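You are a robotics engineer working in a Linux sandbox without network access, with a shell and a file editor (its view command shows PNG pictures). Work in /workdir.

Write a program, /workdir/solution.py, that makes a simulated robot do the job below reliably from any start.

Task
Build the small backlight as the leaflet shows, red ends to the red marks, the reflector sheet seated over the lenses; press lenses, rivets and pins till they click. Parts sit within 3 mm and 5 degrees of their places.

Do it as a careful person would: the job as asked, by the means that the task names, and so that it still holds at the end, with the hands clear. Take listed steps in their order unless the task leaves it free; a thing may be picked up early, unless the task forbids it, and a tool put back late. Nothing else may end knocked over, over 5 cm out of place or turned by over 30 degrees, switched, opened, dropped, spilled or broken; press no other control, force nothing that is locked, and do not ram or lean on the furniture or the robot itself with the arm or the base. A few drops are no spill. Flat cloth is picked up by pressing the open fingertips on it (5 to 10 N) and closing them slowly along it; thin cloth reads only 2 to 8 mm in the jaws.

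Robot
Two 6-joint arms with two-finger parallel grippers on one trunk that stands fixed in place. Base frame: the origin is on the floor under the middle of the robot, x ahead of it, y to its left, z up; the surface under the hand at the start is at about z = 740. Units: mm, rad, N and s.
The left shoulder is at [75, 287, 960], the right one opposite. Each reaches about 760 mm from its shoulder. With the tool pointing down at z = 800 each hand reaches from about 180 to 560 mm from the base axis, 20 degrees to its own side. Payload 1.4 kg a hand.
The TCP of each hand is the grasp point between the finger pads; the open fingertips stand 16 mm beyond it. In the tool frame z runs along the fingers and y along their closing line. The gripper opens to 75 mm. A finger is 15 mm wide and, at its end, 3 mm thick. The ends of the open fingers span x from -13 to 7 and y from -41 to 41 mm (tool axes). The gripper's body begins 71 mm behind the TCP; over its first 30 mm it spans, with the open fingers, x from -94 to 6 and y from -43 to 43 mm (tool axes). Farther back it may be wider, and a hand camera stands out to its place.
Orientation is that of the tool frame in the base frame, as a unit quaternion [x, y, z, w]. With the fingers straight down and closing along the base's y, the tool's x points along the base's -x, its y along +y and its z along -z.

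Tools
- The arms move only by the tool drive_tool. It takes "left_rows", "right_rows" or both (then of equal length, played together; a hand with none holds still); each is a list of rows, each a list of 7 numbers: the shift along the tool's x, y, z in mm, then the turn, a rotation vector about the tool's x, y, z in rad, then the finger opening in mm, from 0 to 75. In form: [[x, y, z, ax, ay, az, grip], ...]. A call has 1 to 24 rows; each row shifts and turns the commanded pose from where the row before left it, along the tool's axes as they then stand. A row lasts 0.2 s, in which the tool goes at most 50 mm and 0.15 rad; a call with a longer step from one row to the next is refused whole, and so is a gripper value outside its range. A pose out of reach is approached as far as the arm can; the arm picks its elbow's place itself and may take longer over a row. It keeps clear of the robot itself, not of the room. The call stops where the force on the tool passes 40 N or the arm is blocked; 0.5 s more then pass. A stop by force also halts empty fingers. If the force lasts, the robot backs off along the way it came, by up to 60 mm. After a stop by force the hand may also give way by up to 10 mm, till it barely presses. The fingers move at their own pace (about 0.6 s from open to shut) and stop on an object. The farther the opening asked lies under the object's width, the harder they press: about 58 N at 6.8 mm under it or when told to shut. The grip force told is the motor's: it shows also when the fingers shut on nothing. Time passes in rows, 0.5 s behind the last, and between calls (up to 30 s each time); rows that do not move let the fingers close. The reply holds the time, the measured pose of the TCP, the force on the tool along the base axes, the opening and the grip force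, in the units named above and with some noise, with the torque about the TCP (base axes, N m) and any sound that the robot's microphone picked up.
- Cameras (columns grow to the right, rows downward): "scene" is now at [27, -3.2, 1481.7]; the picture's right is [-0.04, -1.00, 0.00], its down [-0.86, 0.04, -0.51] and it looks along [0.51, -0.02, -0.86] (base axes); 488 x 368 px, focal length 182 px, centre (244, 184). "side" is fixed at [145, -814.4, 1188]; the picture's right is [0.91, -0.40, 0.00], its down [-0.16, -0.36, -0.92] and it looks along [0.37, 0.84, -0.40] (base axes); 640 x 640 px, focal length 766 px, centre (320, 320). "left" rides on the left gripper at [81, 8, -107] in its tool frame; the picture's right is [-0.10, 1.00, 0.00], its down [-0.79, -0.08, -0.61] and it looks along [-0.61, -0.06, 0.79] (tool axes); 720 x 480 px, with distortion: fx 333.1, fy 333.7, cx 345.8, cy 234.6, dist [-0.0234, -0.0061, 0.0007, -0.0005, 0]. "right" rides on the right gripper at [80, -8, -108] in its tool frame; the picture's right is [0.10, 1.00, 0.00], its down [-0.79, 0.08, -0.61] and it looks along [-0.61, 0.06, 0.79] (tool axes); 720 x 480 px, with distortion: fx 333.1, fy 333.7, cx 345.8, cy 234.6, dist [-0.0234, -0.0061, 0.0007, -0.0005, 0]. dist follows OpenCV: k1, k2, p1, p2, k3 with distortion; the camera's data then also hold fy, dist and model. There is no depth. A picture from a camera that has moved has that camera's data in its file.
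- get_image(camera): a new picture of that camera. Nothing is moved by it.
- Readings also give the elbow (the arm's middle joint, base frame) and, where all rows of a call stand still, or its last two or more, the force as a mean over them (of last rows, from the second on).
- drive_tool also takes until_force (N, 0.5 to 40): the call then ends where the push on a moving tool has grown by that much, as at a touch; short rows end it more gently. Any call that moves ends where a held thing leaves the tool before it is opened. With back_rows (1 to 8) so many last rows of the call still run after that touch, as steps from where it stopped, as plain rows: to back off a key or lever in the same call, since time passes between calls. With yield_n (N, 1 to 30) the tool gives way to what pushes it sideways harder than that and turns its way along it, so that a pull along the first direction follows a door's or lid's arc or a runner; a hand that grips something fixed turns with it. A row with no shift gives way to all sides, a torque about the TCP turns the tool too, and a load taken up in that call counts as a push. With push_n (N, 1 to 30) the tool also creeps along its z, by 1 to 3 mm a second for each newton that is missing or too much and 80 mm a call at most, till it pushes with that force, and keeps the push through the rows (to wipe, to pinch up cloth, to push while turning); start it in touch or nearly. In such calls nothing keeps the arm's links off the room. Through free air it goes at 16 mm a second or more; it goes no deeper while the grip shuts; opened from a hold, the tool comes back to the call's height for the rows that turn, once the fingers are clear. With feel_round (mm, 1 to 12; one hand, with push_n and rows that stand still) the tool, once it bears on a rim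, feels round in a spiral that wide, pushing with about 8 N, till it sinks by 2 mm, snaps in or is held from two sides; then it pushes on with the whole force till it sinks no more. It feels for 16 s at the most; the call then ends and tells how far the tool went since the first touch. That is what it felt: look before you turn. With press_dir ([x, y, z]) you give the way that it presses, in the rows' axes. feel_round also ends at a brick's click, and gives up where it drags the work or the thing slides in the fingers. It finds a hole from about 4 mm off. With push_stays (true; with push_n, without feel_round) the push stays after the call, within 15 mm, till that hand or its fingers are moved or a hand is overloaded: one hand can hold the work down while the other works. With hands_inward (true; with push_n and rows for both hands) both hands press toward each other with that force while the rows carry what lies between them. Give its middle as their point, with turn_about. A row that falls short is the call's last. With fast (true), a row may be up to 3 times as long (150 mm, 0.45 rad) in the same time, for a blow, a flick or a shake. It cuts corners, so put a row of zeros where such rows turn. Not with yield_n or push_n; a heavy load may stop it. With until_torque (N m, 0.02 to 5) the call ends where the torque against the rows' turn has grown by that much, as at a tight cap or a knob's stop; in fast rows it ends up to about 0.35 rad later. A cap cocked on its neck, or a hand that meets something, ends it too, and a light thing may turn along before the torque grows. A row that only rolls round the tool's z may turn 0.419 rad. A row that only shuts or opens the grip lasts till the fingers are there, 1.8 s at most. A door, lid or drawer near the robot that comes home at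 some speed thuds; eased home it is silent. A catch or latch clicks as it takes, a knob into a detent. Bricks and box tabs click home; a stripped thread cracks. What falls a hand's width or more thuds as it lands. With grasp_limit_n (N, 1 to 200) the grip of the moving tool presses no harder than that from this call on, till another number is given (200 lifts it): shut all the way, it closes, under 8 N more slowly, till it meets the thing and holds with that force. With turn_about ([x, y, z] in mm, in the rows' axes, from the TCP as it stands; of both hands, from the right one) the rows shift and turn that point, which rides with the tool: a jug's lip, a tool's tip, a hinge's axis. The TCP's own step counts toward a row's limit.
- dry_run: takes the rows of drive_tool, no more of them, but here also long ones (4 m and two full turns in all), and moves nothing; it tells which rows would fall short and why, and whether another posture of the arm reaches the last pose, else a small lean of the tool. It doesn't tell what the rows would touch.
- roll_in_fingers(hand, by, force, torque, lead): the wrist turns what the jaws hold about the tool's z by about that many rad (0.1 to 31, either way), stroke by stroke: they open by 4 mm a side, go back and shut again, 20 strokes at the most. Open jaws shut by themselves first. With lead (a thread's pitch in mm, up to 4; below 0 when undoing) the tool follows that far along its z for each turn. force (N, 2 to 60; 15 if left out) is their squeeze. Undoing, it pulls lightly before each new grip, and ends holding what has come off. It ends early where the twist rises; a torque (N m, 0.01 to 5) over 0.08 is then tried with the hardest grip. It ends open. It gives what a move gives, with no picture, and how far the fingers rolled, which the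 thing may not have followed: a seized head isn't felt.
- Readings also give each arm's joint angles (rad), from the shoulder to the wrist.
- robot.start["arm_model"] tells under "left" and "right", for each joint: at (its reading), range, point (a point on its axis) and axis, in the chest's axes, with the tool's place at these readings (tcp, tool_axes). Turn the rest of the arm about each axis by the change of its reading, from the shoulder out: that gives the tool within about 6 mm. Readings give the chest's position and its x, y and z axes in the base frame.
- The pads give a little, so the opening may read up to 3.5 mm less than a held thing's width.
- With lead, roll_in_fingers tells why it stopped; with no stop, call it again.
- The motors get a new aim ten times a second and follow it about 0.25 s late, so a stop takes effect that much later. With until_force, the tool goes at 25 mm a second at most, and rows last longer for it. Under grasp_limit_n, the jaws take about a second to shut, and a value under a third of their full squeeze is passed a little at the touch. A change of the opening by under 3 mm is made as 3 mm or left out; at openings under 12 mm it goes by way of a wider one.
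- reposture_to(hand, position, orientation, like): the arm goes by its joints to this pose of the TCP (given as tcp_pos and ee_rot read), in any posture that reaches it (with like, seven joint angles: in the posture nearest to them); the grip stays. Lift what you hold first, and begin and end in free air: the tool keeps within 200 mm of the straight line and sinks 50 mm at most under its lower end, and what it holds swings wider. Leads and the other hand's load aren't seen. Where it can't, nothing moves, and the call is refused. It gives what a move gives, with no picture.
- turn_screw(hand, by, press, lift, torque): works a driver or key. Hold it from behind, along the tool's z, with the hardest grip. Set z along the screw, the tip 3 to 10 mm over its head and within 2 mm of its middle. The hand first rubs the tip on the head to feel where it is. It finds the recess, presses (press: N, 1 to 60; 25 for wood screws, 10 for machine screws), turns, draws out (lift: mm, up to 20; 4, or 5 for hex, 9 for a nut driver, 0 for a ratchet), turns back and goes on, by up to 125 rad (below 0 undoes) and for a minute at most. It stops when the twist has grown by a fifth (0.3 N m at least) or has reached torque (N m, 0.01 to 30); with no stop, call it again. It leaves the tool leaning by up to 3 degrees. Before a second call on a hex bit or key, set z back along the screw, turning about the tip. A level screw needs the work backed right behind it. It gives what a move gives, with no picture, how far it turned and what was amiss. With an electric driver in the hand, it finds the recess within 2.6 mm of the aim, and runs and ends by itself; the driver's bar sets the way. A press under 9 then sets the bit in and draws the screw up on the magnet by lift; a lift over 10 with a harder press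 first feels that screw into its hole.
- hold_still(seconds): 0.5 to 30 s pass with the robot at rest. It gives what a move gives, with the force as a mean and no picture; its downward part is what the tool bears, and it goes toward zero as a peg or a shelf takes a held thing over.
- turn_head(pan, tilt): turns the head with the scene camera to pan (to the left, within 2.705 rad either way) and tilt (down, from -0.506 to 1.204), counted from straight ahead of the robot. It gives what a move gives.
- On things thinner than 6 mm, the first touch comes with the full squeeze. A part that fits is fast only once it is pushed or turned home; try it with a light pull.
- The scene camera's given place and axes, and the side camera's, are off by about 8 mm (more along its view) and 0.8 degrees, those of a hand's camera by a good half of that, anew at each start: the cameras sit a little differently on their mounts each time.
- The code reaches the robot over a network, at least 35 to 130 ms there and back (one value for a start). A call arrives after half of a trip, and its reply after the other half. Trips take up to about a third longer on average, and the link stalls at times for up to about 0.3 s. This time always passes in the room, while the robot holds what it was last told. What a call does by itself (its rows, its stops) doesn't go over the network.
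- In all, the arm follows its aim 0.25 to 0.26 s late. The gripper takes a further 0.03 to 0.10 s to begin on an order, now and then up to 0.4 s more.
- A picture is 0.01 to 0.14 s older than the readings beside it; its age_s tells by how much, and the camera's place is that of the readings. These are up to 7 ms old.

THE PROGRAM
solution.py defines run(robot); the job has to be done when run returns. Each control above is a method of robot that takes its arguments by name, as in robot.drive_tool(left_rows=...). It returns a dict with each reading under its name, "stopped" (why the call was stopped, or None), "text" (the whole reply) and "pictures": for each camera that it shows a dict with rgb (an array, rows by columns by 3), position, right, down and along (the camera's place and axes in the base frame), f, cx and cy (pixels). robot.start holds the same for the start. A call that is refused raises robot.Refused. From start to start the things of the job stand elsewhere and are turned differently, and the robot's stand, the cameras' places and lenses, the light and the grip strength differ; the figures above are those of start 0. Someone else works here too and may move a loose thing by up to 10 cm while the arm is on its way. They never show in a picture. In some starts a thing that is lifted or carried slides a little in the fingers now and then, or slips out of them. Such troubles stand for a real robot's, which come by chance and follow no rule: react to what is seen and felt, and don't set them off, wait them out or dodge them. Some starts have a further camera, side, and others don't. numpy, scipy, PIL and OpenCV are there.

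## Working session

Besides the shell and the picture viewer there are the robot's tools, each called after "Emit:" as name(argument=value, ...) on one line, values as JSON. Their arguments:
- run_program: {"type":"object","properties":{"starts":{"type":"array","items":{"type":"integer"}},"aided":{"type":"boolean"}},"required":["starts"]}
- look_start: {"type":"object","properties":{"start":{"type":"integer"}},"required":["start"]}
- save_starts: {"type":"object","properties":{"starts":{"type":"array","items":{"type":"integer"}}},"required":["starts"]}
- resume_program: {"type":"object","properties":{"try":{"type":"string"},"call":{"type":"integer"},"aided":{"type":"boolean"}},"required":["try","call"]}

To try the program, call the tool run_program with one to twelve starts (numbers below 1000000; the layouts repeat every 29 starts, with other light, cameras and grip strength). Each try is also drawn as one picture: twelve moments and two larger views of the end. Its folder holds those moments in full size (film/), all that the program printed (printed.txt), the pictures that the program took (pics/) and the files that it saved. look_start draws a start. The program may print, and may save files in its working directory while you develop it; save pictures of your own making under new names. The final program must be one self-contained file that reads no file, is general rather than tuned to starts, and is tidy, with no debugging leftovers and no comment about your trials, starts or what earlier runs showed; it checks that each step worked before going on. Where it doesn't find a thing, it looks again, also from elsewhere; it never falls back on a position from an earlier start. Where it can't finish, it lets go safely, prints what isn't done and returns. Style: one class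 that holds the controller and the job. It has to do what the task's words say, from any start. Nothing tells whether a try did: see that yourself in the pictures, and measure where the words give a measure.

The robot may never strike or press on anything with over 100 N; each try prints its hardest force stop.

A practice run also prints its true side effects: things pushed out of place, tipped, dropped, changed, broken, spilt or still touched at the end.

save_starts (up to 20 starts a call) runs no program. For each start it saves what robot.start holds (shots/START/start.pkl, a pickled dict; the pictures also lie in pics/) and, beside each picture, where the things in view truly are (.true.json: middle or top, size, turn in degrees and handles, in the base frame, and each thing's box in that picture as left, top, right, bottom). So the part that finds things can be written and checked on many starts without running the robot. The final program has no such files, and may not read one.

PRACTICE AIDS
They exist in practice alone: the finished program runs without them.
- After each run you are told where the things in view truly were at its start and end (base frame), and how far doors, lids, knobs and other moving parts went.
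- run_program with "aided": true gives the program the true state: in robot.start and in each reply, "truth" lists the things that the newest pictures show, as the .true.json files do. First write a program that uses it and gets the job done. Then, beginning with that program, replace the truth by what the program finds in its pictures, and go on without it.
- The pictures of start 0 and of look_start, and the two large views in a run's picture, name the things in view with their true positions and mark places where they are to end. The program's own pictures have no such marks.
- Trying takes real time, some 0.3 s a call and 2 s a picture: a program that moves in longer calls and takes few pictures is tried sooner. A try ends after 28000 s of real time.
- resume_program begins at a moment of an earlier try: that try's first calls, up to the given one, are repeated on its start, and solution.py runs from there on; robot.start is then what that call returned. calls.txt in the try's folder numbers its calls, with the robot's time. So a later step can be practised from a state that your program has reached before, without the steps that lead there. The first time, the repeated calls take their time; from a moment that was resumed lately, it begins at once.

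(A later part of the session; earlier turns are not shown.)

```bash
cd /workdir && wc -l src/* && cat src/60_job*
```

```text
   284 src/00_head.py
    73 src/10_kin.py
   157 src/20_filter.py
   190 src/30_vision.py
    91 src/35_parts.py
   161 src/40_motion.py
   238 src/45_plan.py
   161 src/50_find.py
   186 src/55_look.py
   287 src/60_job.py
    23 src/70_run.py
  1851 total
    # -------------------------------------------------------------- handling

    def approach(self, hand, target, tool, above):
        """Comes to hover over the pose that `tool()` gives, and makes sure that the target is there."""
        self.hover(hand, tool(), above)
        view = self.look(hand, target)
        if target is None or target.seen:
            return view
        if not self.inspect(target, [hand]):
            raise Setback(f"the {target.kind} is not where it was")
        self.hover(hand, tool(), above)
        return self.look(hand)

    def reach_down(self, hand, part, tool, deeper):
        """Brings the open fingers round a part from above; askew of a pin, they open wider on one side for its spike."""
        arm, around = self.arms[hand], HANDLING[part.kind].around
        wider = 8 * (inverse(self.pose_of(part)) @ tool())[2, 1] * (part.kind == "pin")
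        arm.grip = around + 2 * abs(wider)
        self.approach(hand, part, lambda: tool() @ shift(y=wider), 35)
        self.go(hand, self.lifted(hand, tool() @ shift(y=wider), 2.5))
        self.look(hand, part)
        self.go(hand, shift(z=-deeper) @ tool() @ shift(y=wider), (1, 1, 0.8 if self.is_upright(part) else 0.5), 10)
        if part.kind == "strip" or abs(wider) > 1:
            arm.grip = around
            self.move(hand, shift(z=-DEEPER * (part.kind == "strip")) @ tool())

    def reach_along(self, hand, part, tool):
        """Brings the open fingers round a part along their length: the sheet's wall, or a part at the end of the reach.

        There a part that topples is lost, so the hand goes by small steps and gives up if it can't get well round it.
        """
        far = part.kind in PROFILES
        self.arms[hand].grip = HANDLING[part.kind].around - {"rivet": 4, "pin": 11}.get(part.kind, 0)
        self.approach(hand, part, lambda: tool() @ shift(z=-30), 15)
        for back in (20, 13, 6, 0)[:4 if far else 1]:
            self.go(hand, tool() @ shift(z=-back), (1, 1, 1), 4 if far else 1)
            self.look(hand, part)
        self.go(hand, tool(), (1, 1, 0.8), 10)
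        miss = apply(inverse(tool()) @ self.tool_pose(hand), FINGERTIPS) - FINGERTIPS
        if far and length(miss) > 2.5:
            self.go(hand, tool() @ shift(z=-25))
            raise Setback(f"the fingers do not get round the {part.kind}")

    def pick(self, carry):
        """Takes up a part. A lens on its post has to be taken too low to be pressed on with that hold."""
        hand, part = carry.hand, carry.part
        arm, way = self.arms[hand], HANDLING[part.kind]
        pinch = part.kind == "sheet"
        on_post = part.kind == "lens" and tuple(part.rest[:3, 3]) in LENS_POSTS
        askew = part.kind in PROFILES and self.is_upright(part) and abs(carry.grasp[2, 1]) > 0.1
        by_spike = askew and part.kind == "pin"

        def tool():
            return self.pose_of(part) @ carry.grasp

        self.loosen(part, 1.2 * ANY_SHIFT * (part.parent is None))
        if pinch or askew:
            self.reach_along(hand, part, tool)
        else:
            self.reach_down(hand, part, tool, DEEPER * on_post)
        self.set_grip(hand, 0, 7 if askew else way.squeeze)
        arm.least_width = 0.5 if by_spike else way.width - 2.5
        if not arm.least_width < arm.width < way.width + (2.5 if carry.stop.seat else 6):
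            self.set_grip(hand, way.around)
            part.examined = False
            raise Setback(f"the {part.kind} did not come into the jaws")
        off = inverse(self.tool_pose(hand)) @ tool()
        x, _, z = apply(off, FINGERTIPS)
        in_hand = shift(x, 0, z) @ turn(y=turn_of(off)[1]) @ shift(*-FINGERTIPS) @ inverse(carry.grasp)
        if by_spike:
            in_hand = in_hand @ shift(z=SPIKE) @ turn(*np.cross(carry.grasp[:3, 1], UP) * np.tan(carry.grasp[2, 1]) * 1.2) @ shift(z=-SPIKE)
        self.put(part, in_hand, IN_THE_PINCH if pinch else 0.2 * IN_THE_JAWS, hand=hand)
        arm.held, part.badly_held, part.seat = part, on_post or not carry.final, None
        self.rise(hand, 40)
        if not carry.stop.seat and not on_post:
            self.check_load(self.look(hand))

    def check_load(self, view):
        """Sees whether the part has slid in the fingers, and fails if it is gone."""
        arm = self.arms[view.hand]
        part = arm.held
        if arm.width < arm.least_width or (part.kind == "sheet" and not self.shows_sheet(view, part)):
            part.examined = False
            raise Setback(f"the {part.kind} has slipped")
        if part.kind != "lens":
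            askew = part.kind in PROFILES and abs(part.rest[1, 2]) > 0.1
            self.loosen(part, 1.5 * (ASKEW if askew else IN_THE_JAWS))
            seen = self.track(view, part, 5 if part.kind == "sheet" else 2)
            if not seen and part.kind in PROFILES and self.has_swung(view, part):
                raise Setback(f"the {part.kind} has turned in the fingers")

    def has_swung(self, view, part):
        """Looks whether a round part lies quite differently in the jaws, and if so, notes how."""
        held, middle = self.local_pose(part), MIDDLE[part.kind] * UP
        poses = [shift(*apply(held, middle)) @ turn(y=angle * DEG) @ shift(*-middle) for angle in range(0, 360, 10)]
        fits = [self.fit_outline(view, part.kind, self.tool_pose(view.hand) @ pose, 25) for pose in poses]
        alike = np.array(poses)[:, :3, 2] @ held[:3, 2]
        merits = np.array([fit.share * fit.merit for fit in fits]) * (1 + 0.2 * alike + 0.4 * (alike > 0.92))
        swung = merits.max() > 0.45 and alike[merits.argmax()] <= 0.92
        if swung:
            self.put(part, poses[merits.argmax()], 3 * IN_THE_JAWS, hand=view.hand)
            self.track_outline(view, part)
            part.badly_held = True
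        return swung

    def deliver(self, carry):
        """Brings the held part to a stop and lets go of it, unless it doesn't go home there."""
        hand, part, stop = carry.hand, carry.part, carry.stop

        def tool(height, aside=(0, 0)):
            return shift(*aside, height) @ self.pose_of(stop.parent) @ carry.end @ inverse(self.local_pose(part))

        target = self.chain(stop.parent)[-1] if stop.parent and part.kind != "sheet" else None
        self.check_load(self.approach(hand, target, lambda: tool(stop.above), 30))
        self.go(hand, tool(stop.above + 2))
        if stop.seat or stop.above > 10:
            self.check_load(self.look(hand))
        if stop.seat and HANDLING[part.kind].push:
            if not self.press_home(hand, tool):
                part.badly_held = True
                self.failures += 1
                return self.rise(hand, 35)
        else:
            self.go(hand, tool(stop.above), (0.7, 0.7, 3), 3 * (stop.above > 10))
            self.go(hand, tool(stop.drop + 0.5))
            self.move(hand, tool(stop.drop - 1.5), still=0)
        self.let_go(hand, carry.end, stop.parent)
        part.seat = stop.seat
        if stop.seat and part.kind in MARKS:
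            self.check_seat(part)
        elif stop.seat and not self.clicked:
            part.seat = None
            raise Setback(f"the {part.kind} has come off again")

    def press_home(self, hand, tool):
        """Presses the held part into its seat, after a miss where that most likely still is; tells whether it went."""
        arm = self.arms[hand]
        part, way = arm.held, HANDLING[arm.held.kind]

        def off_seat():
            return apply(self.tool_pose(hand), FINGERTIPS) - apply(tool(0), FINGERTIPS)

        def is_home():
            return off_seat()[2] < 4.5 and (self.clicked or part.kind not in PROFILES)

        offsets = np.moveaxis(np.mgrid[-20:21, -20:21], 0, -1) / 4
        belief = (1 + (length(offsets) / 2.2) ** 2 + (offsets @ tool(0)[:2, 1] / 1.5) ** 2) ** -2
        for attempt in range(6):
            aim = offsets.reshape(-1, 2)[ndimage.gaussian_filter(belief, 2.5).argmax()]
            self.go(hand, tool(way.above, aim), (0.7, 0.7, 2), 3)
            if attempt % 2:
                self.check_load(self.look(hand))
            self.clicked, unloaded, height, push = False, arm.force[2], way.above - 4, 0
            self.go(hand, tool(height, aim), (0.5, 0.5, 3), 3)
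            landed, most = off_seat()[:2], way.push * (1 + 0.13 * min(attempt, 2))
            while not is_home() and height > -12 and push < 40 and length(off_seat()[:2] - landed) < 5:
                borne = arm.force[2] - unloaded
                if borne > most or (borne > 12 and off_seat()[2] + GIVE * borne > 6.5):
                    break
                if borne < 4 and not push:
                    height -= 5 if height > 0 else 3
                else:
                    push += np.clip(most - borne, 4, 11)
                self.move(hand, tool(height, aim), 1, push)
            if push:
                self.move(hand, tool(height, aim), 0)
            for thing in [self.pan] + self.all_of("strip"):
                self.loosen(thing, 0.3 * ON_THE_LEVEL)
            if is_home():
                return True
            belief *= 1 - 0.93 * np.exp(-(length(offsets - (landed + aim) / 2) / 1.3) ** 4)
        return False

    def let_go(self, hand, pose, parent):
        arm = self.arms[hand]
        part = arm.held
        self.set_grip(hand, HANDLING[part.kind].loose)
        arm.held = None
        self.put(part, pose, ON_THE_LEVEL, parent)
        if not self.is_upright(part):
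            on_its_side = self.lying(part.kind, np.arctan2(pose[1, 2], pose[0, 2]) / DEG, 90)
            self.put(part, shift(*apply(pose, MIDDLE[part.kind] * UP)[:2], TABLE) @ on_its_side, 2 * ON_THE_LEVEL)
        if part.kind == "sheet":
            self.go(hand, self.tool_pose(hand) @ shift(z=-30))
        self.rise(hand, 35)

    def check_seat(self, part):
        """Measures whether a strip or the sheet lies flat in its seat."""
        self.loosen(part, np.array([2, 2, 3, 3 * (part.kind == "sheet"), 3, 2]))
        seen = self.inspect(part)
        corners = self.body(part.kind)
        off = np.abs(apply(self.local_pose(part), corners) - apply(part.rest, corners)).max(0)
        if not seen or np.any(off > (2.5, 2.5, 3)):
            part.seat, part.examined = None, seen
            raise Setback(f"the {part.kind} is not in its seat")
        self.put(part, part.rest, 0.5 * ON_THE_LEVEL, self.pan)

    def count_seated(self):
        """Looks whether all round parts that were fitted are still there."""
        unseen = [part for part in self.all_of(*PROFILES) if part.seat]
        for distance, twist, lean in VIEWPOINTS * 2:
            middle = np.mean([self.pose_of(part)[:3, 3] for part in unseen], 0)
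            view = self.look(self.aim_at(middle, distance, twist=twist, lean=lean), self.pan)
            unseen = [part for part in unseen if self.fit_outline(view, part.kind, self.pose_of(part), 4).share < 0.55]
            if not unseen:
                return
        for thing in unseen if self.pan.seen else [self.pan]:
            thing.examined, thing.seat = False, None
        raise Setback(f"a {unseen[0].kind} is missing from its seat")

    def withdraw(self):
        """Gets the hands clear after a setback, and notes what they have lost."""
        for hand, arm in self.arms.items():
            part = arm.held
            lost = self.has_lost()
            if apply(self.tool_pose(hand), FINGERTIPS)[2] < TABLE + CRUISE:
                self.rise(hand, 35)
            if part:
                self.drive(hand, [], still=3)
            if part and (lost or not part.examined or arm.width < arm.least_width):
                arm.held, part.examined = None, False
                self.put(part, shift(*self.pose_of(part)[:2, 3], TABLE), ON_THE_LEVEL)
                self.set_grip(hand, 20)
        for part in self.all_of(*PROFILES):
            if not part.examined:
                self.last_loss = self.pose_of(part)[:2, 3]
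                self.forget(part)

    def take_stock(self):
        """Finds again the large things that are not where they were."""
        view = self.overview()
        (sheet,) = self.all_of("sheet")
        for thing in sorted(self.all_of(*MARKS), key=lambda thing: thing is not sheet):
            hidden = thing is not sheet and not sheet.seat and np.any(self.footprint(sheet, -15) & self.footprint(thing))
            if thing.hand or thing.seat or hidden:
                continue
            moved = all(length((pose - self.pose_of(thing))[:2, 3]) > 25 for pose in self.locate(view, thing.kind))
            if (moved or not thing.examined) and not (thing.examined and self.inspect(thing)):
                self.find_large(thing, view)

    # --------------------------------------------------------------- the job

    def free_seats(self, kind):
        return [seat for seat in SEATS[kind] if all(part.seat != seat for part in self.all_of(kind))]

    def next_pair(self, kind):
        """The free seat that is the hardest to reach, and the part that is best brought there."""
        seat = max(self.free_seats(kind), key=lambda seat: min(
            length(apply(self.pose_of(self.pan), seat) - SHOULDER[hand]) for hand in HANDS))
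        loose = [part for part in self.all_of(kind) if not part.seat]
        if not loose:
            raise Setback(f"a {kind} is not to be found")
        return seat, min(loose, key=lambda part: (not part.hand, self.plan(part, seat, False).cost, self.pose_of(part)[0, 3]))

    def fit_one(self, kind):
        """Brings one part of a kind to its seat."""
        loose = [part for part in self.all_of(kind) if not part.seat]
        if kind in self.lacking() and (not loose or self.failures == 1) and not any(part.hand for part in loose):
            self.search([kind])
        seat, part = self.next_pair(kind)
        for _ in range(7):
            if not part.hand:
                self.pick(self.next_carry(part, seat))
            self.deliver(self.next_carry(part, seat))
            if part.seat:
                return
        raise Setback(f"a {kind} does not get to its place")

    def build(self):
        self.survey()
        for kind in HANDLING:
            while self.free_seats(kind):
                try:
                    if self.failures:
                        self.withdraw()
                        self.take_stock()
                    self.fit_one(kind)
                    self.failures = 0
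                    if kind in PROFILES and not self.free_seats(kind):
                        self.count_seated()
                except (Setback, self.robot.Refused) as setback:
                    print("Setback:", setback)
                    self.setbacks, self.failures = self.setbacks + 1, self.failures + 1
                    if self.failures > MOST_FAILURES:
                        raise
        self.make_room_for(None)
```

```bash
cd /workdir && cat src/00_head* src/45_plan*
```

```text
"""Builds the small backlight: strips, lenses, reflector sheet, rivets, pins.

The arms' readings are off by millimetres and degrees, so everything is guided
by the hand cameras. Each camera is calibrated on the outline of its own
fingers. One Kalman filter then learns the errors of both arms together with
the places of all things, from the round marks that the things carry.
Poses are 4 x 4 matrices; units are mm, rad and N.
"""
import itertools
from types import SimpleNamespace as Record

import cv2
import numpy as np
from numpy.linalg import inv as inverse
from scipy import ndimage
from scipy.linalg import block_diag

DEG = np.pi / 180
HANDS = ("left", "right")
UP = np.array([0.0, 0.0, 1.0])

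# The arms. Joint angles count from the posture with the upper arm upright, the
# forearm level and the tool down; the left arm is the mirror of the right one.
SHOULDER = {"left": np.array([60.0, 300, 960]), "right": np.array([60.0, -300, 960])}
JOINT_SIGN = {"left": np.array([-1.0, 1, 1, 1, -1, -1]), "right": np.ones(6)}
JOINT_ZERO = np.array([0, 0, 1, 1, 1, 0]) * np.pi / 2
JOINT_AXES = np.array([[0.0, 0, 1], [0, 1, 0], [0, 1, 0], [0, 1, 0], [-1, 0, 0], [0, 0, -1]])
LINKS = np.array([[20, 0, 0], [0, 0, 264], [245, 0, 60], [0, 0, -74], [0, 0, 0], [-44, 0, -166.3]])
STRAIGHT = np.arctan2(LINKS[2, 0], LINKS[2, 2])
JOINT_LOW = np.array([-2.5, -1.53, 0.45, -1.53, 0.04, -2.059]) - JOINT_ZERO
JOINT_HIGH = np.array([2.5, 2.05, 3.05, 1.535, 3.1, 2.059]) - JOINT_ZERO
JOINT_STIFFNESS = np.array([350e3, 350e3, 350e3, 40e3, 40e3, 40e3])

# An arm's errors, their usual size and their spread: turn and shift of its foot, joint
# offsets, sag of four joints, turn and shift of the tool, the play of the joints, and
# the shoulder's sag under the forearm.
ARM_USUAL = np.r_[0, -1.2, 0, 0, 0, 0, 0, 0.65, 0.3, 0, 0, 0, 0.3, 0, 0.5, 0.4, np.zeros(12), 0.3] * DEG
ARM_SPREAD = np.r_[[0.5 * DEG] * 3, 14, 14, 10, np.array([1, 1, 1, 4, 3, 3]) * DEG,
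                   np.array([0.25, 0.25, 0.3, 0.6]) * DEG, [0.4 * DEG] * 3, [0.6] * 3,
                   np.array([0.1, 0.04, 0.04, 0.08, 0.08, 0.12, 0.5]) * DEG]
PLAY = slice(22, 28)

# The elbow's error is kept below this, and it settles by no more than this in a row.
MOST_ELBOW_ERROR = 0.35
ELBOW_SETTLING = 0.016

# The ways in which a thing's pose may be off: three shifts and three turns.
ON_THE_LEVEL = np.array([1.0, 1, 0, 0, 0, 1])
IN_THE_JAWS = np.array([1.0, 0.3, 1, 0.2, 1, 0.2])
ASKEW = np.array([1.4, 0.7, 1.4, 3.4, 1, 3.4])
IN_THE_PINCH = np.array([1.0, 1, 1, 10, 5, 5])
ANY_SHIFT = np.array([1.0, 1, 1, 0, 0, 0])
ANY_WAY = np.ones(6)

# Corners of a finger's outline in tool axes (y from its inner face), and the
# stretches between them that show against the background.
FINGER = np.array([[4.9, 0.15, 16], [5.6, 2.63, 16.37], [5.4, 7.6, -10.9],
                   [5.9, 14.35, -28], [-6.1, 0.03, 15.7], [-31.5, 0.45, -14]])
FINGERTIPS = np.array([0.0, 0, 16])
FINGER_EDGES = ((0, 1, 0.35, 0.65, 3), (1, 2, 0.12, 0.8, 12), (2, 3, 0.3, 1, 8),
                (4, 0, 0.25, 0.8, 5), (5, 4, 0.3, 0.9, 10))
FINGER_HULLS = (np.vstack([FINGER[[0, 1, 2, 4, 5]], [[5.4, 0, -11], [-6, 2.5, 15.7]]]),
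                np.vstack([FINGER[[2, 3, 5]], [[5.4, 0, -11], [6, 0, -60], [6, 30, -60],
                                               [-75, 0, -55], [-75, 30, -60]]]))

# Balls that stand for the hand when it must keep clear of things: x, y, z, radius.
FINGER_BALLS = np.vstack([np.linspace(a, b, n) for a, b, n in (
    ((5, 0, 16, 0), (-6, 0, 16, 0), 3), ((5, 2.6, 16, 0), (5.4, 7.6, -11, 2), 5),
    ((5.6, 11, -20, 2), (6, 30, -60, 3), 4), ((5.2, 0, 6, 1), (6, 0, -60, 3), 6),
    ((-6, 2.6, 16, 0), (-40, 12, -21, 2), 6), ((-14, 0, 6, 1), (-40, 0, -21, 2), 3),
    ((-55, 0, -29, 2), (-95, 0, -40, 2), 4), ((-55, 16, -29, 2), (-95, 20, -40, 2), 4),
    ((-95, 0, -50, 3), (-95, 0, -70, 3), 3), ((-95, 13, -50, 3), (-95, 16, -70, 3), 3),
    ((-95, 26, -50, 3), (-95, 32, -70, 3), 3))])
HAND_BALLS = np.array([(x, y, -80, 10) for x in (0, -45, -90) for y in (-43, -15, 15, 43)]
                      + [(x, 0, -120, 8) for x in (20, 40, 60)]
                      + [(-44 + 35 * x, 35 * y, z, 10) for x, y in ((1, 0), (-1, 0), (0, 1), (0, -1))
                         for z in (-130, -180, -240)])
CAMERA_BALLS = np.array([(x, y, z, 2) for x in (-11, 0, 11) for y in (-11, 11) for z in (-2, -13, -24)])

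# Heights: the table's in the base frame, the others above the table.
TABLE = 740.0
BOARD_TOP = 12.0
BOARD_BARS = 22.0
PAN_FLOOR = 8.0
PAN_RAILS = 11.0
PAN_RIM = 39.0
CRUISE = 50.0

# Postures: degrees outward from the shoulder, reach, height, degrees of lean.
PARKED = (65, 240, 990, 0)

# Ways for a hand to evade things: how far up, how far back, degrees of lean.
EVASIONS = np.array(list(itertools.product((0, 8, 16, 25, 35, 50, 70, 100, 140, 180), range(0, 241, 20), (0, 15))))

# Ways to look at a thing: distance, degrees of twist and degrees of lean.
VIEWPOINTS = ((250, 0, 15), (220, 40, 5), (300, -30, 15))

# Places in the pan, whose x runs away from the red end.
STRIP_ROWS = (-34.0, 34.0)
LED_STEPS = (-103.0, -35.0, 35.0, 103.0)
RIVET_HOLES = tuple((x, y) for x in (-70.0, 70.0) for y in (-59.0, 59.0))
PIN_HOLES = tuple((x, 0.0) for x in (-125.0, -69.0, 69.0, 125.0))

SEATS = {
    "strip": [(0.0, y, PAN_FLOOR) for y in STRIP_ROWS],
    "lens": [(x, y, PAN_RAILS) for x in LED_STEPS for y in STRIP_ROWS],
    "sheet": [(0.0, 0.0, PAN_RAILS)],
    "rivet": [(x, y, PAN_RAILS - 7.5) for x, y in RIVET_HOLES],
    "pin": [(x, y, PAN_RAILS - 7.5) for x, y in PIN_HOLES],
}

# Places on the wooden board that holds the strips and the lenses.
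STRIP_RESTS = ((0.0, 82.0, BOARD_BARS), (0.0, 32.0, BOARD_BARS))
LENS_POSTS = tuple((x, y, 21.0) for x in (-145.0, -103.0, -61.0, -19.0) for y in (-25.0, -75.0))
BOARD_HOLES = tuple((x, -75.0, BOARD_TOP - 9) for x in (25.0, 65.0, 105.0, 145.0))

# Round marks of the large things: x, y, z (from the underside), radius, look.
DARK, BRIGHT, YELLOW = range(3)
MARKS = {
    "pan": np.array([(x, y, PAN_RAILS, 2.75, DARK) for x, y in PIN_HOLES]
                    + [(x, y, PAN_RAILS, 2.0, DARK) for x, y in RIVET_HOLES]
                    + [(x, y, 39.4, 1.9, BRIGHT) for x in range(-160, 161, 80) for y in (-106, 106)]),
    "board": np.array([(x, y, 12, r, DARK) for x in (25, 65, 105, 145)
                       for y, r in ((-25, 2.55), (-75, 3.55))]),
    "sheet": np.array([(x, y, 0.6, 10.5, DARK) for x in LED_STEPS for y in STRIP_ROWS]
                      + [(x, y, 0.6, 4.5, DARK) for x in (-126, 0, 126) for y in STRIP_ROWS]
                      + [(x, y, 0.6, 4.5, DARK) for x, y in PIN_HOLES]
                      + [(x, y, 0.6, 3.7, DARK) for x, y in RIVET_HOLES]
                      + [(x, y, 0.6, 1.5, DARK) for x in (-35, 35) for y in (-16, -8, 8, 16)]),
    "strip": np.array([(x, 0, 2.9, 2.5, DARK) for x in (-126, 0)]
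                      + [(x, 0, 3.0, 2.2, YELLOW) for x in (-16, 16)]
                      + [(x, 0, 5.3, 1.8, YELLOW) for x in LED_STEPS]),
}
RED_BAND = np.array([(x, y, 3.0) for x in (-119, -117) for y in (-4, 0, 4)])
TRAYS = ("pan", "sheet", "board")
HALF_SIZE = {"pan": (184, 109), "board": (165, 102), "sheet": (174, 99), "strip": (135, 9)}

# How they look from afar: their material, the height of their rim, and the cells that gaps in them span.
LOOKS = {"pan": ("grey", 37, 1), "board": ("wood", 12, 17), "sheet": ("white", 26, 1), "strip": ("white", 15, 1)}

# Profiles of the round parts: radius and height of each ring, from below.
PROFILES = {
    "lens": np.array([(9.5, 0), (9.5, 1.5), (9, 3), (9, 6.3), (8.3, 7.6), (6, 9)]),
    "rivet": np.array([(0.7, 0), (2, 3), (2, 9), (7, 9), (7, 16.5), (5.5, 18)]),
    "pin": np.array([(1.2, 0), (2.8, 3.5), (2.8, 9), (7, 9), (7, 18), (3.2, 18), (0.7, 34)]),
}

# The middle of their thick part, and the tilts in degrees at which they can rest.
MIDDLE = {"lens": 4.5, "rivet": 13.5, "pin": 13.5}
TILTS = {"lens": (0,), "rivet": (0, 55, 73, 90, 180), "pin": (0, 90)}

# How they show: the contrast of a clear edge, how much a yellow tint counts toward it, how well their
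# outline has to fit at least, the head start of the upright posture, and the materials that they never look like.
SHOWING = {
    "lens": Record(edge=0.035, tint=0, fit=0.36, start=-0.04, never=("black", "table", "wood", "red")),
    "rivet": Record(edge=0.12, tint=0, fit=0.29, start=0.06, never=("light",)),
    "pin": Record(edge=0.12, tint=12, fit=0.29, start=0.06, never=("black", "table")),
}
CORE = 3.0 * np.vstack([np.eye(3), -np.eye(3)])

# How parts are handled, in the leaflet's order: their width in the jaws, the opening to go
# round them and to let go, the squeeze, the height of the fingers' lowest corner on them,
# how far above their seat they are lined up and let go, and the hardest push on them.
HANDLING = {
    "strip": Record(width=17, around=30, loose=23, squeeze=30, low=0.4, above=12.5, drop=2.5, push=7),
    "lens": Record(width=17.4, around=32, loose=27, squeeze=50, low=2.2, above=5, drop=0, push=22),
    "sheet": Record(width=0, around=14, loose=6, squeeze=25, low=0.0, above=13, drop=9, push=0),
    "rivet": Record(width=12.5, around=26, loose=23, squeeze=50, low=11.5, above=12, drop=0, push=22),
    "pin": Record(width=12.5, around=26, loose=23, squeeze=50, low=11.5, above=12, drop=0, push=22),
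}
SHEET_BITE = 14.0
SPIKE = 26.0
GIVE = 0.22
DEEPER = 2.2
RELAY_COST = 6.0
MOST_FAILURES = 12

# The map of how high things stand: its corner, its cell and its number of cells.
MAP_CORNER = np.array([50.0, -750.0])
MAP_CELL = 2.0
MAP_SHAPE = (500, 850)
MAP_CELLS = (np.moveaxis(np.indices(MAP_SHAPE), 0, -1) + 0.5) * MAP_CELL + MAP_CORNER
MAP_REACH = np.linalg.norm(np.abs(MAP_CELLS) - SHOULDER["left"][:2], axis=-1)
TABLE_AND_STAND = np.where(np.all(np.abs(MAP_CELLS) < (170, 425), -1), 900, TABLE).astype(np.float32)


Setback = RuntimeError


def shift(x=0.0, y=0.0, z=0.0):
    pose = np.eye(4)
    pose[:3, 3] = x, y, z
    return pose


def turn(x=0.0, y=0.0, z=0.0):
    pose = np.eye(4)
    pose[:3, :3] = cv2.Rodrigues(np.array([x, y, z], float))[0]
    return pose


def turn_of(pose):
    """The rotation vector of a pose."""
    rotation = pose[:3, :3]
    sine = (rotation - rotation.T)[[2, 0, 1], [1, 2, 0]] / 2
    size = np.linalg.norm(sine)
    return sine * np.arctan2(size, (np.trace(rotation) - 1) / 2) / max(size, 1e-12)


def part_of(pose, share):
    return shift(*share * pose[:3, 3]) @ turn(*share * turn_of(pose))


def apply(pose, points):
    """Points in the axes of a pose (or of each of a stack of poses), in the outer axes."""
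    origin = pose[:3, 3] if pose.ndim == 2 else pose[..., None, :3, 3]
    return np.asarray(points, float) @ np.swapaxes(pose[..., :3, :3], -1, -2) + origin


def wrap(angle):
    return (angle + np.pi) % (2 * np.pi) - np.pi


def length(vectors):
    return np.linalg.norm(vectors, axis=-1)


def slopes(function, at, step=1e-5):
    """The value of a function and its Jacobian, by finite differences."""
    value = function(at)
    columns = [(function(at + step * unit) - value) / step for unit in np.eye(len(at))]
    return value, np.array(columns).T


def pointing_down(heading, lean=0.0):
    """The tool with its camera facing `heading`, the fingers leaning that way by `lean`."""
    return turn(z=heading) @ turn(y=np.pi - lean)


def optics_of(picture):
    """What it takes to project into a picture: the lens, and the camera's pose as given."""
    camera = shift(*picture["position"])
    left, _, right = np.linalg.svd(np.array([picture["right"], picture["down"], picture["along"]]).T)
    camera[:3, :3] = left @ right
    return Record(camera=camera, rgb=np.asarray(picture["rgb"], np.float32), edges={},
                  focal=np.array([picture["f"], picture.get("fy", picture["f"])]),
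                  centre=np.array([picture["cx"], picture["cy"]]),
                  distortion=np.array(picture.get("dist", np.zeros(5)), float))


class BacklightBuilder:
    """The controller of the two arms and the job."""

    def __init__(self, robot):
        self.robot = robot
        self.state = np.zeros(0)
        self.covariance = np.zeros((0, 0))
        self.things = []
        self.pan = None
        self.clicked = False
        self.setbacks = self.failures = 0
        self.last_loss = SHOULDER["right"][:2]
        self.head_error = np.eye(4)
        self.table = np.zeros(MAP_SHAPE, bool)
        self.fixtures = TABLE_AND_STAND
        self.arms = {hand: Record(index=self.add_states(ARM_SPREAD), grip=75.0, held=None, lag=np.eye(4))
                     for hand in HANDS}
        self.read(robot.start)
        for hand, arm in self.arms.items():
            arm.command, arm.seen_at = self.forward(hand, arm.joints), arm.joints
            arm.mount = inverse(arm.command) @ optics_of(robot.start["pictures"][hand]).camera
            self.anchor(hand)

    def read(self, reply):
        """Takes in a reply. The joint readings are refined by the finer reading of the TCP."""
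        self.reading = reply
        for hand, arm in self.arms.items():
            joints = JOINT_SIGN[hand] * (np.delete(reply[hand + "_joint angles"], 2) - JOINT_ZERO)
            tcp, jacobian = slopes(lambda q: self.forward(hand, q)[:3, 3], joints)
            gap = np.array(reply[hand + "_tcp_pos"]) - tcp
            arm.joints = joints + jacobian.T @ np.linalg.solve(jacobian @ jacobian.T + 3000 * np.eye(3), gap)
            arm.width = reply[hand + "_width"]
            arm.force = np.array(reply.get(hand + "_mean force", reply[hand + "_wrist_force"]))

    # -------------------------------------------------------------- planning

    def body(self, kind):
        """Points on the surface of a thing, in its own axes."""
        if kind in PROFILES:
            return np.array([(r * np.cos(a), r * np.sin(a), z) for r, z in PROFILES[kind] for a in np.arange(8) * 45 * DEG])
        grid = np.array(list(itertools.product(np.linspace(-1, 1, 13), np.linspace(-1, 1, 7)))) * HALF_SIZE[kind]
        top = self.relief(kind, *grid.T)
        return np.vstack([np.c_[grid, top], np.c_[grid, top - top.min()]])

    @staticmethod
    def relief(kind, x, y):
        """The height of a large thing's top, in its own axes."""
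        wall = np.maximum(np.abs(x) - 141, np.abs(y) - 66) * 0.82
        if kind == "board":
            bars = (np.abs(np.abs(x) - 85) < 7) & (y > 11)
            posts = np.any([np.hypot(x - a, y - b) < 8 for a, b, _ in LENS_POSTS], 0)
            holes = np.any([np.hypot(x - a, y - b) < 4 for a, b in MARKS[kind][:, :2]], 0)
            return BOARD_TOP + 10 * bars + 9 * posts - holes
        return {"pan": np.clip(PAN_FLOOR + wall, PAN_FLOOR + 3 * (np.abs(np.abs(y) - 32) > 20), PAN_RIM),
                "sheet": np.clip(wall, 0, 27), "strip": np.full(x.shape, 3.0)}[kind]

    def height_map(self, without=()):
        heights = self.fixtures.copy()
        for thing in self.things:
            if thing.hand or any(thing is other for other in without):
                continue
            pose = self.pose_of(thing)
            reach = int((30 if thing.kind in PROFILES else 220) / MAP_CELL)
            middle = np.clip((pose[:2, 3] - MAP_CORNER) // MAP_CELL, reach, np.array(MAP_SHAPE) - reach).astype(int)
            window = tuple(slice(m - reach, m + reach) for m in middle)
            cells = MAP_CELLS[window]
            if thing.kind in PROFILES:
                slant = length(pose[:2, 2])
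                axis = apply(pose, PROFILES[thing.kind][:, 1:] * UP)
                top = np.max([(length(cells - point[:2]) < radius + 2.5 + 3 * slant) * (point[2] + radius * slant)
                              for point, radius in zip(axis, PROFILES[thing.kind][:, 0])], 0)
            else:
                local = (cells - pose[:2, 3]) @ pose[:2, :2]
                top = (np.all(np.abs(local) < np.add(HALF_SIZE[thing.kind], 2), -1)
                       * (pose[2, 3] + self.relief(thing.kind, local[..., 0], local[..., 1])))
            heights[window] = np.maximum(heights[window], top)
        return heights

    @staticmethod
    def on_map(grid, points):
        cells = np.clip((points[..., :2] - MAP_CORNER) / MAP_CELL, 0, np.array(MAP_SHAPE) - 1).astype(int)
        return grid[cells[..., 0], cells[..., 1]]

    def hand_balls(self, hand, opening):
        finger = FINGER_BALLS + [0, opening / 2, 0, 0]
        camera = np.c_[apply(self.arms[hand].mount, CAMERA_BALLS[:, :3]), CAMERA_BALLS[:, 3]]
        return np.vstack([finger, finger * [1, -1, 1, 1], HAND_BALLS, camera])

    def clearance(self, heights, poses, balls):
        points = apply(poses, balls[:, :3])
        return (points[..., 2] - balls[:, 3] - self.on_map(heights, points)).min(-1)

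    @staticmethod
    def side_grasp(lean, low, ahead=None):
        """The tool round a part that stands on its origin, the fingers' lowest corner at height `low`."""
        corner = np.array([5.0 if lean >= 0 else -6.1, 0, 16])
        if ahead is None:
            ahead = -corner[0] * max(1 - abs(lean) / (45 if lean >= 0 else 30), -0.3)
        return shift(ahead, 0, low) @ pointing_down(0, lean * DEG) @ shift(*-corner)

    @staticmethod
    def centred_grasp(height, lean, roll=0):
        """The tool with the pads' ends well round the point at this height on a part's axis."""
        return shift(z=height) @ turn(x=roll * DEG) @ pointing_down(0, lean * DEG) @ shift(-0.5, 0, -12.3)

    def grasps(self, part):
        """Ways to hold a part: the tool in the part's axes, a price, and whether the part can be fitted so."""
        low = HANDLING[part.kind].low
        if part.kind == "strip":
            ways = [(shift(x) @ turn(z=heading) @ self.side_grasp(lean, low), (lean / 40) ** 2 + abs(x) / 50, True)
                    for x in (-60, -15, 15, 60) for heading in (0, np.pi) for lean in range(-25, 51, 5)]
        elif part.kind == "sheet":
            walls = [shift(x, -99, 27) @ turn(z=np.pi / 2) for x in (-80, -40, 0, 40, 80)] + [shift(-174, 0, 27)]
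            ways = [(wall @ pointing_down(0, 50.6 * DEG) @ turn(z=side * np.pi / 2) @ shift(z=SHEET_BITE)
                     @ turn(y=swing * DEG) @ shift(z=-16), (swing / 30) ** 2 + length(wall[:2, 3]) / 40, True)
                    for wall in walls for side in (-1, 1) for swing in range(-30, 46, 15)]
        else:
            ways = [(self.side_grasp(lean, low), ((lean - 8) / 30) ** 2 + 0.04 * max(lean - 40, 0) ** 2, True)
                    for lean in range(-28, 57, 4)]
        if part.kind in ("rivet", "pin") and self.is_upright(part):
            height, corner = (SPIKE, 0) if part.kind == "pin" else (MIDDLE[part.kind], -4.3)
            ways += [(shift(z=height) @ turn(x=sign * roll * DEG) @ self.side_grasp(lean, corner, 0.5), 9 + (roll / 12) ** 2, False)
                     for lean in range(46, 65, 2) for roll in (15, 25, 30, 35, 40) for sign in (-1, 1)]
        elif part.kind in ("rivet", "pin"):
            ways += [(self.side_grasp(lean, 10, ahead=-2.5 * np.sign(lean) * (lean < 0)), 3, True)
                     for lean in (-42, -40, -38, -36, 54, 56, 58, 60)]
            ways += [(self.centred_grasp(MIDDLE[part.kind], side + lean), 2, False)
                     for side in (90, 180, 270) for lean in (-49, 49, *range(-52, 53, 13))]
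            askew = ((13.5, 14, 5), (13.5, 27, 7), (13.5, 45, 16), (9, 90, 14))[:4 if part.kind == "rivet" else 2]
            ways += [(self.centred_grasp(height, side + lean, sign * roll), price, False) for height, roll, price in askew
                     for side in (90, 270) for lean in (40, 44, 48, 52) for sign in (-1, 1)]
        if self.is_inverted(part):
            underside = shift(z=PROFILES[part.kind][-1, 1]) @ turn(y=np.pi)
            ways += [(underside @ self.side_grasp(lean, 2, -1.5 * np.sign(lean)), 2, False) for lean in range(-33, 55, 3)]
        if part.hand:
            ways.append((inverse(self.local_pose(part)), 0, not part.badly_held))
        poses, prices, final = map(np.array, zip(*ways))
        variety = np.random.default_rng(self.failures + part.index[0]).uniform(0, min(2 * self.failures, 9), len(prices))
        return Record(poses=poses, prices=prices + variety, final=final)

    def is_upright(self, part):
        return self.pose_of(part)[2, 2] > 0.9

    def is_inverted(self, part):
        return self.pose_of(part)[2, 2] < -0.9

    @staticmethod
    def symmetries(kind):
        count = {"strip": 1, "sheet": 2}.get(kind, 36)
        return np.array([turn(z=2 * np.pi * k / count) for k in range(count)])

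    def efforts(self, hand, tools, opening, heights, slack=0):
        """How awkward each of these tool poses is; infinite if out of reach or in collision."""
        joints = self.joints_for(hand, tools)
        able = ~np.isnan(joints[..., 0] + self.joints_for(hand, shift(z=40) @ tools)[..., 0])
        joints = joints[able]
        balls = self.hand_balls(hand, opening)
        room = self.clearance(heights, tools[able], balls[balls[:, 3] >= 2])
        sight = np.linspace([*self.arms[hand].mount[:3, 3], 2], [*FINGERTIPS, 9], 25)[:-6]
        tight = self.joint_room(hand, joints) - [0, 0, 0.06, 0, 0, 0] * (joints < 0)
        effort = (np.sum(np.exp(-tight / [0.1, 0.1, 0.2, 0.1, 0.1, 0.1]), 1) * 6 + 4 * np.exp(-np.abs(room) / 4)
                  + 0.3 * joints[:, 5] ** 2 + 5 * (self.clearance(heights, tools[able], sight) < 0))
        graze = 3 * slack + 4 * np.abs(tools[able][:, 2, 1])
        clear = ((self.clearance(heights, tools[able], balls) > -graze) & (room > -slack)
                 & (tight.min(1) > 0.03 * (1 - slack)))
        efforts = np.full(able.shape, np.inf)
        efforts[able] = np.where(clear, effort, np.inf)
        return efforts

    @staticmethod
    def stop_at(pose, parent=None, price=0.0, above=3.0, drop=0.0, seat=None, tipped=0):
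        """A pose on a part's way, and how far above it the part is lined up and let go.

        A part that is let go while `tipped` settles into the pose of the stop listed that many places earlier.
        """
        return Record(pose=pose, parent=parent, price=price, above=above, drop=drop, seat=seat, tipped=tipped)

    def stop_at_seat(self, kind, seat):
        parent, pose = self.pan, shift(*seat)
        if kind == "lens":
            parent = next(strip for strip in self.all_of("strip") if strip.seat and strip.seat[1] == seat[1])
            pose = shift(*np.subtract(seat, parent.seat))
        return self.stop_at(pose, parent, 0, HANDLING[kind].above, HANDLING[kind].drop, seat)

    def rate(self, stop, part, grasps, heights, slack):
        """Adds to a stop, for each hand and grasp, the best turn of the part about its axis and the cost."""
        turns, way = self.symmetries(part.kind), HANDLING[part.kind]
        stop.place = self.pose_of(stop.parent) @ stop.pose
        lift = stop.drop if part.hand or part.kind != "strip" else 0
        tools = shift(z=lift) @ stop.place @ turns[:, None] @ grasps.poses
        efforts = np.array([self.efforts(hand, tools, way.loose if stop.seat else way.around, heights, slack)
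                            for hand in HANDS])
        if part.kind == "sheet":
            efforts[np.isnan([self.joints_for(hand, tools @ shift(z=-40))[..., 0] for hand in HANDS])] = np.inf
        stop.turns, stop.costs = turns[efforts.argmin(1)], efforts.min(1) + (grasps.prices + stop.price) / 2
        if stop.seat:
            stop.costs[:, ~grasps.final] = np.inf
        return stop

    def plan(self, part, seat, relays=True, slack=0):
        """The next carry that brings a part to a seat, if need be by way of resting places."""
        heights, grasps = self.height_map(without=[part]), self.grasps(part)
        stops = [self.stop_at(self.pose_of(part)), self.stop_at_seat(part.kind, seat)]
        here, *stops = (self.rate(stop, part, grasps, heights, slack) for stop in stops)
        if part.hand:
            here.costs[:], here.turns[:] = np.inf, np.eye(4)
            here.costs[HANDS.index(part.hand), -1] = 0
        if relays and (here.costs + stops[0].costs).min() > RELAY_COST + 3:
            stops += [self.rate(stop, part, grasps, heights, slack) for stop in self.resting_places(part, heights)]
        costs = np.array([stop.costs + length((stop.place - stops[0].place)[:2, 3]) / 400 for stop in stops])
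        onward = np.where(np.arange(len(stops)) == 0, 0, 1000.0 if part.hand else np.inf)[:, None, None]
        for _ in range(4):
            relayed = (costs + (costs + onward).min(0)).min((1, 2), keepdims=True) + RELAY_COST
            onward = np.minimum(onward, relayed[[k - stop.tipped for k, stop in enumerate(stops)]])
        total = here.costs + costs + onward
        stop, hand, grasp = np.unravel_index(total.argmin(), total.shape)
        return Record(part=part, cost=total.min(), hand=HANDS[hand], stop=stops[stop], final=grasps.final[grasp],
                      grasp=here.turns[hand, grasp] @ grasps.poses[grasp],
                      end=stops[stop].pose @ stops[stop].turns[hand, grasp] @ inverse(here.turns[hand, grasp]))

    def next_carry(self, part, seat):
        """Plans with full clearances, and where that leaves no way, with tighter ones."""
        for slack in (0, 0.5, 1)[2 * bool(part.hand):]:
            carry = self.plan(part, seat, slack=slack)
            if np.isfinite(carry.cost):
                return carry
        raise Setback(f"no hand can bring a {part.kind} to its place")

    def footprint(self, thing, margin=0):
        pose = self.pose_of(thing)
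        return np.all(np.abs((MAP_CELLS - pose[:2, 3]) @ pose[:2, :2]) < np.add(HALF_SIZE[thing.kind], margin), -1)

    @staticmethod
    def spread_out(usable, apart):
        """Usable points of the map within easy reach, at least so far apart."""
        points, chosen = MAP_CELLS[usable & (MAP_REACH > 220) & (MAP_REACH < 600)], []
        while len(points):
            chosen.append(points[length(points - [330, 0]).argmin()])
            points = points[length(points - chosen[-1]) > apart]
        return chosen

    def resting_places(self, part, heights):
        """The stops at which a part can be put down for a while."""
        if part.kind in MARKS:
            poses = []
            for heading in np.arange(0, 180, 30) * DEG:
                offsets = np.moveaxis(np.mgrid[-110:111, -110:111], 0, -1) * MAP_CELL @ turn(z=heading)[:2, :2]
                shape = np.all(np.abs(offsets) < np.add(HALF_SIZE[part.kind], 12), -1).astype(np.float32)
                blocked = cv2.filter2D((~self.table | (heights > TABLE)).astype(np.float32), -1, shape)
                poses += [shift(*point, TABLE) @ turn(z=heading + flip) for point in self.spread_out(blocked < 0.5, 80)[:5]
                          for flip in (0, np.pi)[:3 - len(self.symmetries(part.kind))]]
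            return [self.stop_at(pose, above=6, drop=2.5) for pose in poses]
        (board,), (sheet,) = self.all_of("board"), self.all_of("sheet")
        ground = ndimage.minimum_filter(self.table, 31) & ~self.footprint(self.pan) & ~self.footprint(sheet)
        level = ndimage.maximum_filter(heights, 27) - ndimage.minimum_filter(heights, 11) < 0.5
        steady = self.is_upright(part) and not part.badly_held
        stops = [self.stop_at(shift(*point, self.on_map(heights, point)), price=3 if steady else 8)
                 for point in self.spread_out(ground & level, 70)[:25]]
        if part.kind == "lens":
            snug = [self.stop_at(shift(x, 0, PAN_RAILS), self.pan) for x in LED_STEPS]
        else:
            snug = [self.stop_at(shift(*hole), board, above=12, drop=1.5) for hole in BOARD_HOLES]
        stops += [stop for stop in snug if self.is_vacant(apply(self.pose_of(stop.parent), stop.pose[:3, 3]), part)]
        if self.is_upright(part) and (part.kind == "lens" or not part.hand):
            return stops
        roomy = ground & (ndimage.maximum_filter(heights, 41) < TABLE + 0.5)
        stops += [self.stop_at(shift(*point, TABLE) @ self.lying(part.kind, heading, 90 + 8 * tipped),
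                               price=3 + 3 * tipped ** 2, tipped=tipped)
                  for point in self.spread_out(roomy, 130)[:5] for heading in range(0, 360, 45)
                  for tipped in range(3 if self.is_inverted(part) else 1)]
        return stops + [self.stop_at(shift(z=16) @ stop.pose, price=80) for stop in stops[-12:] if part.hand]
```

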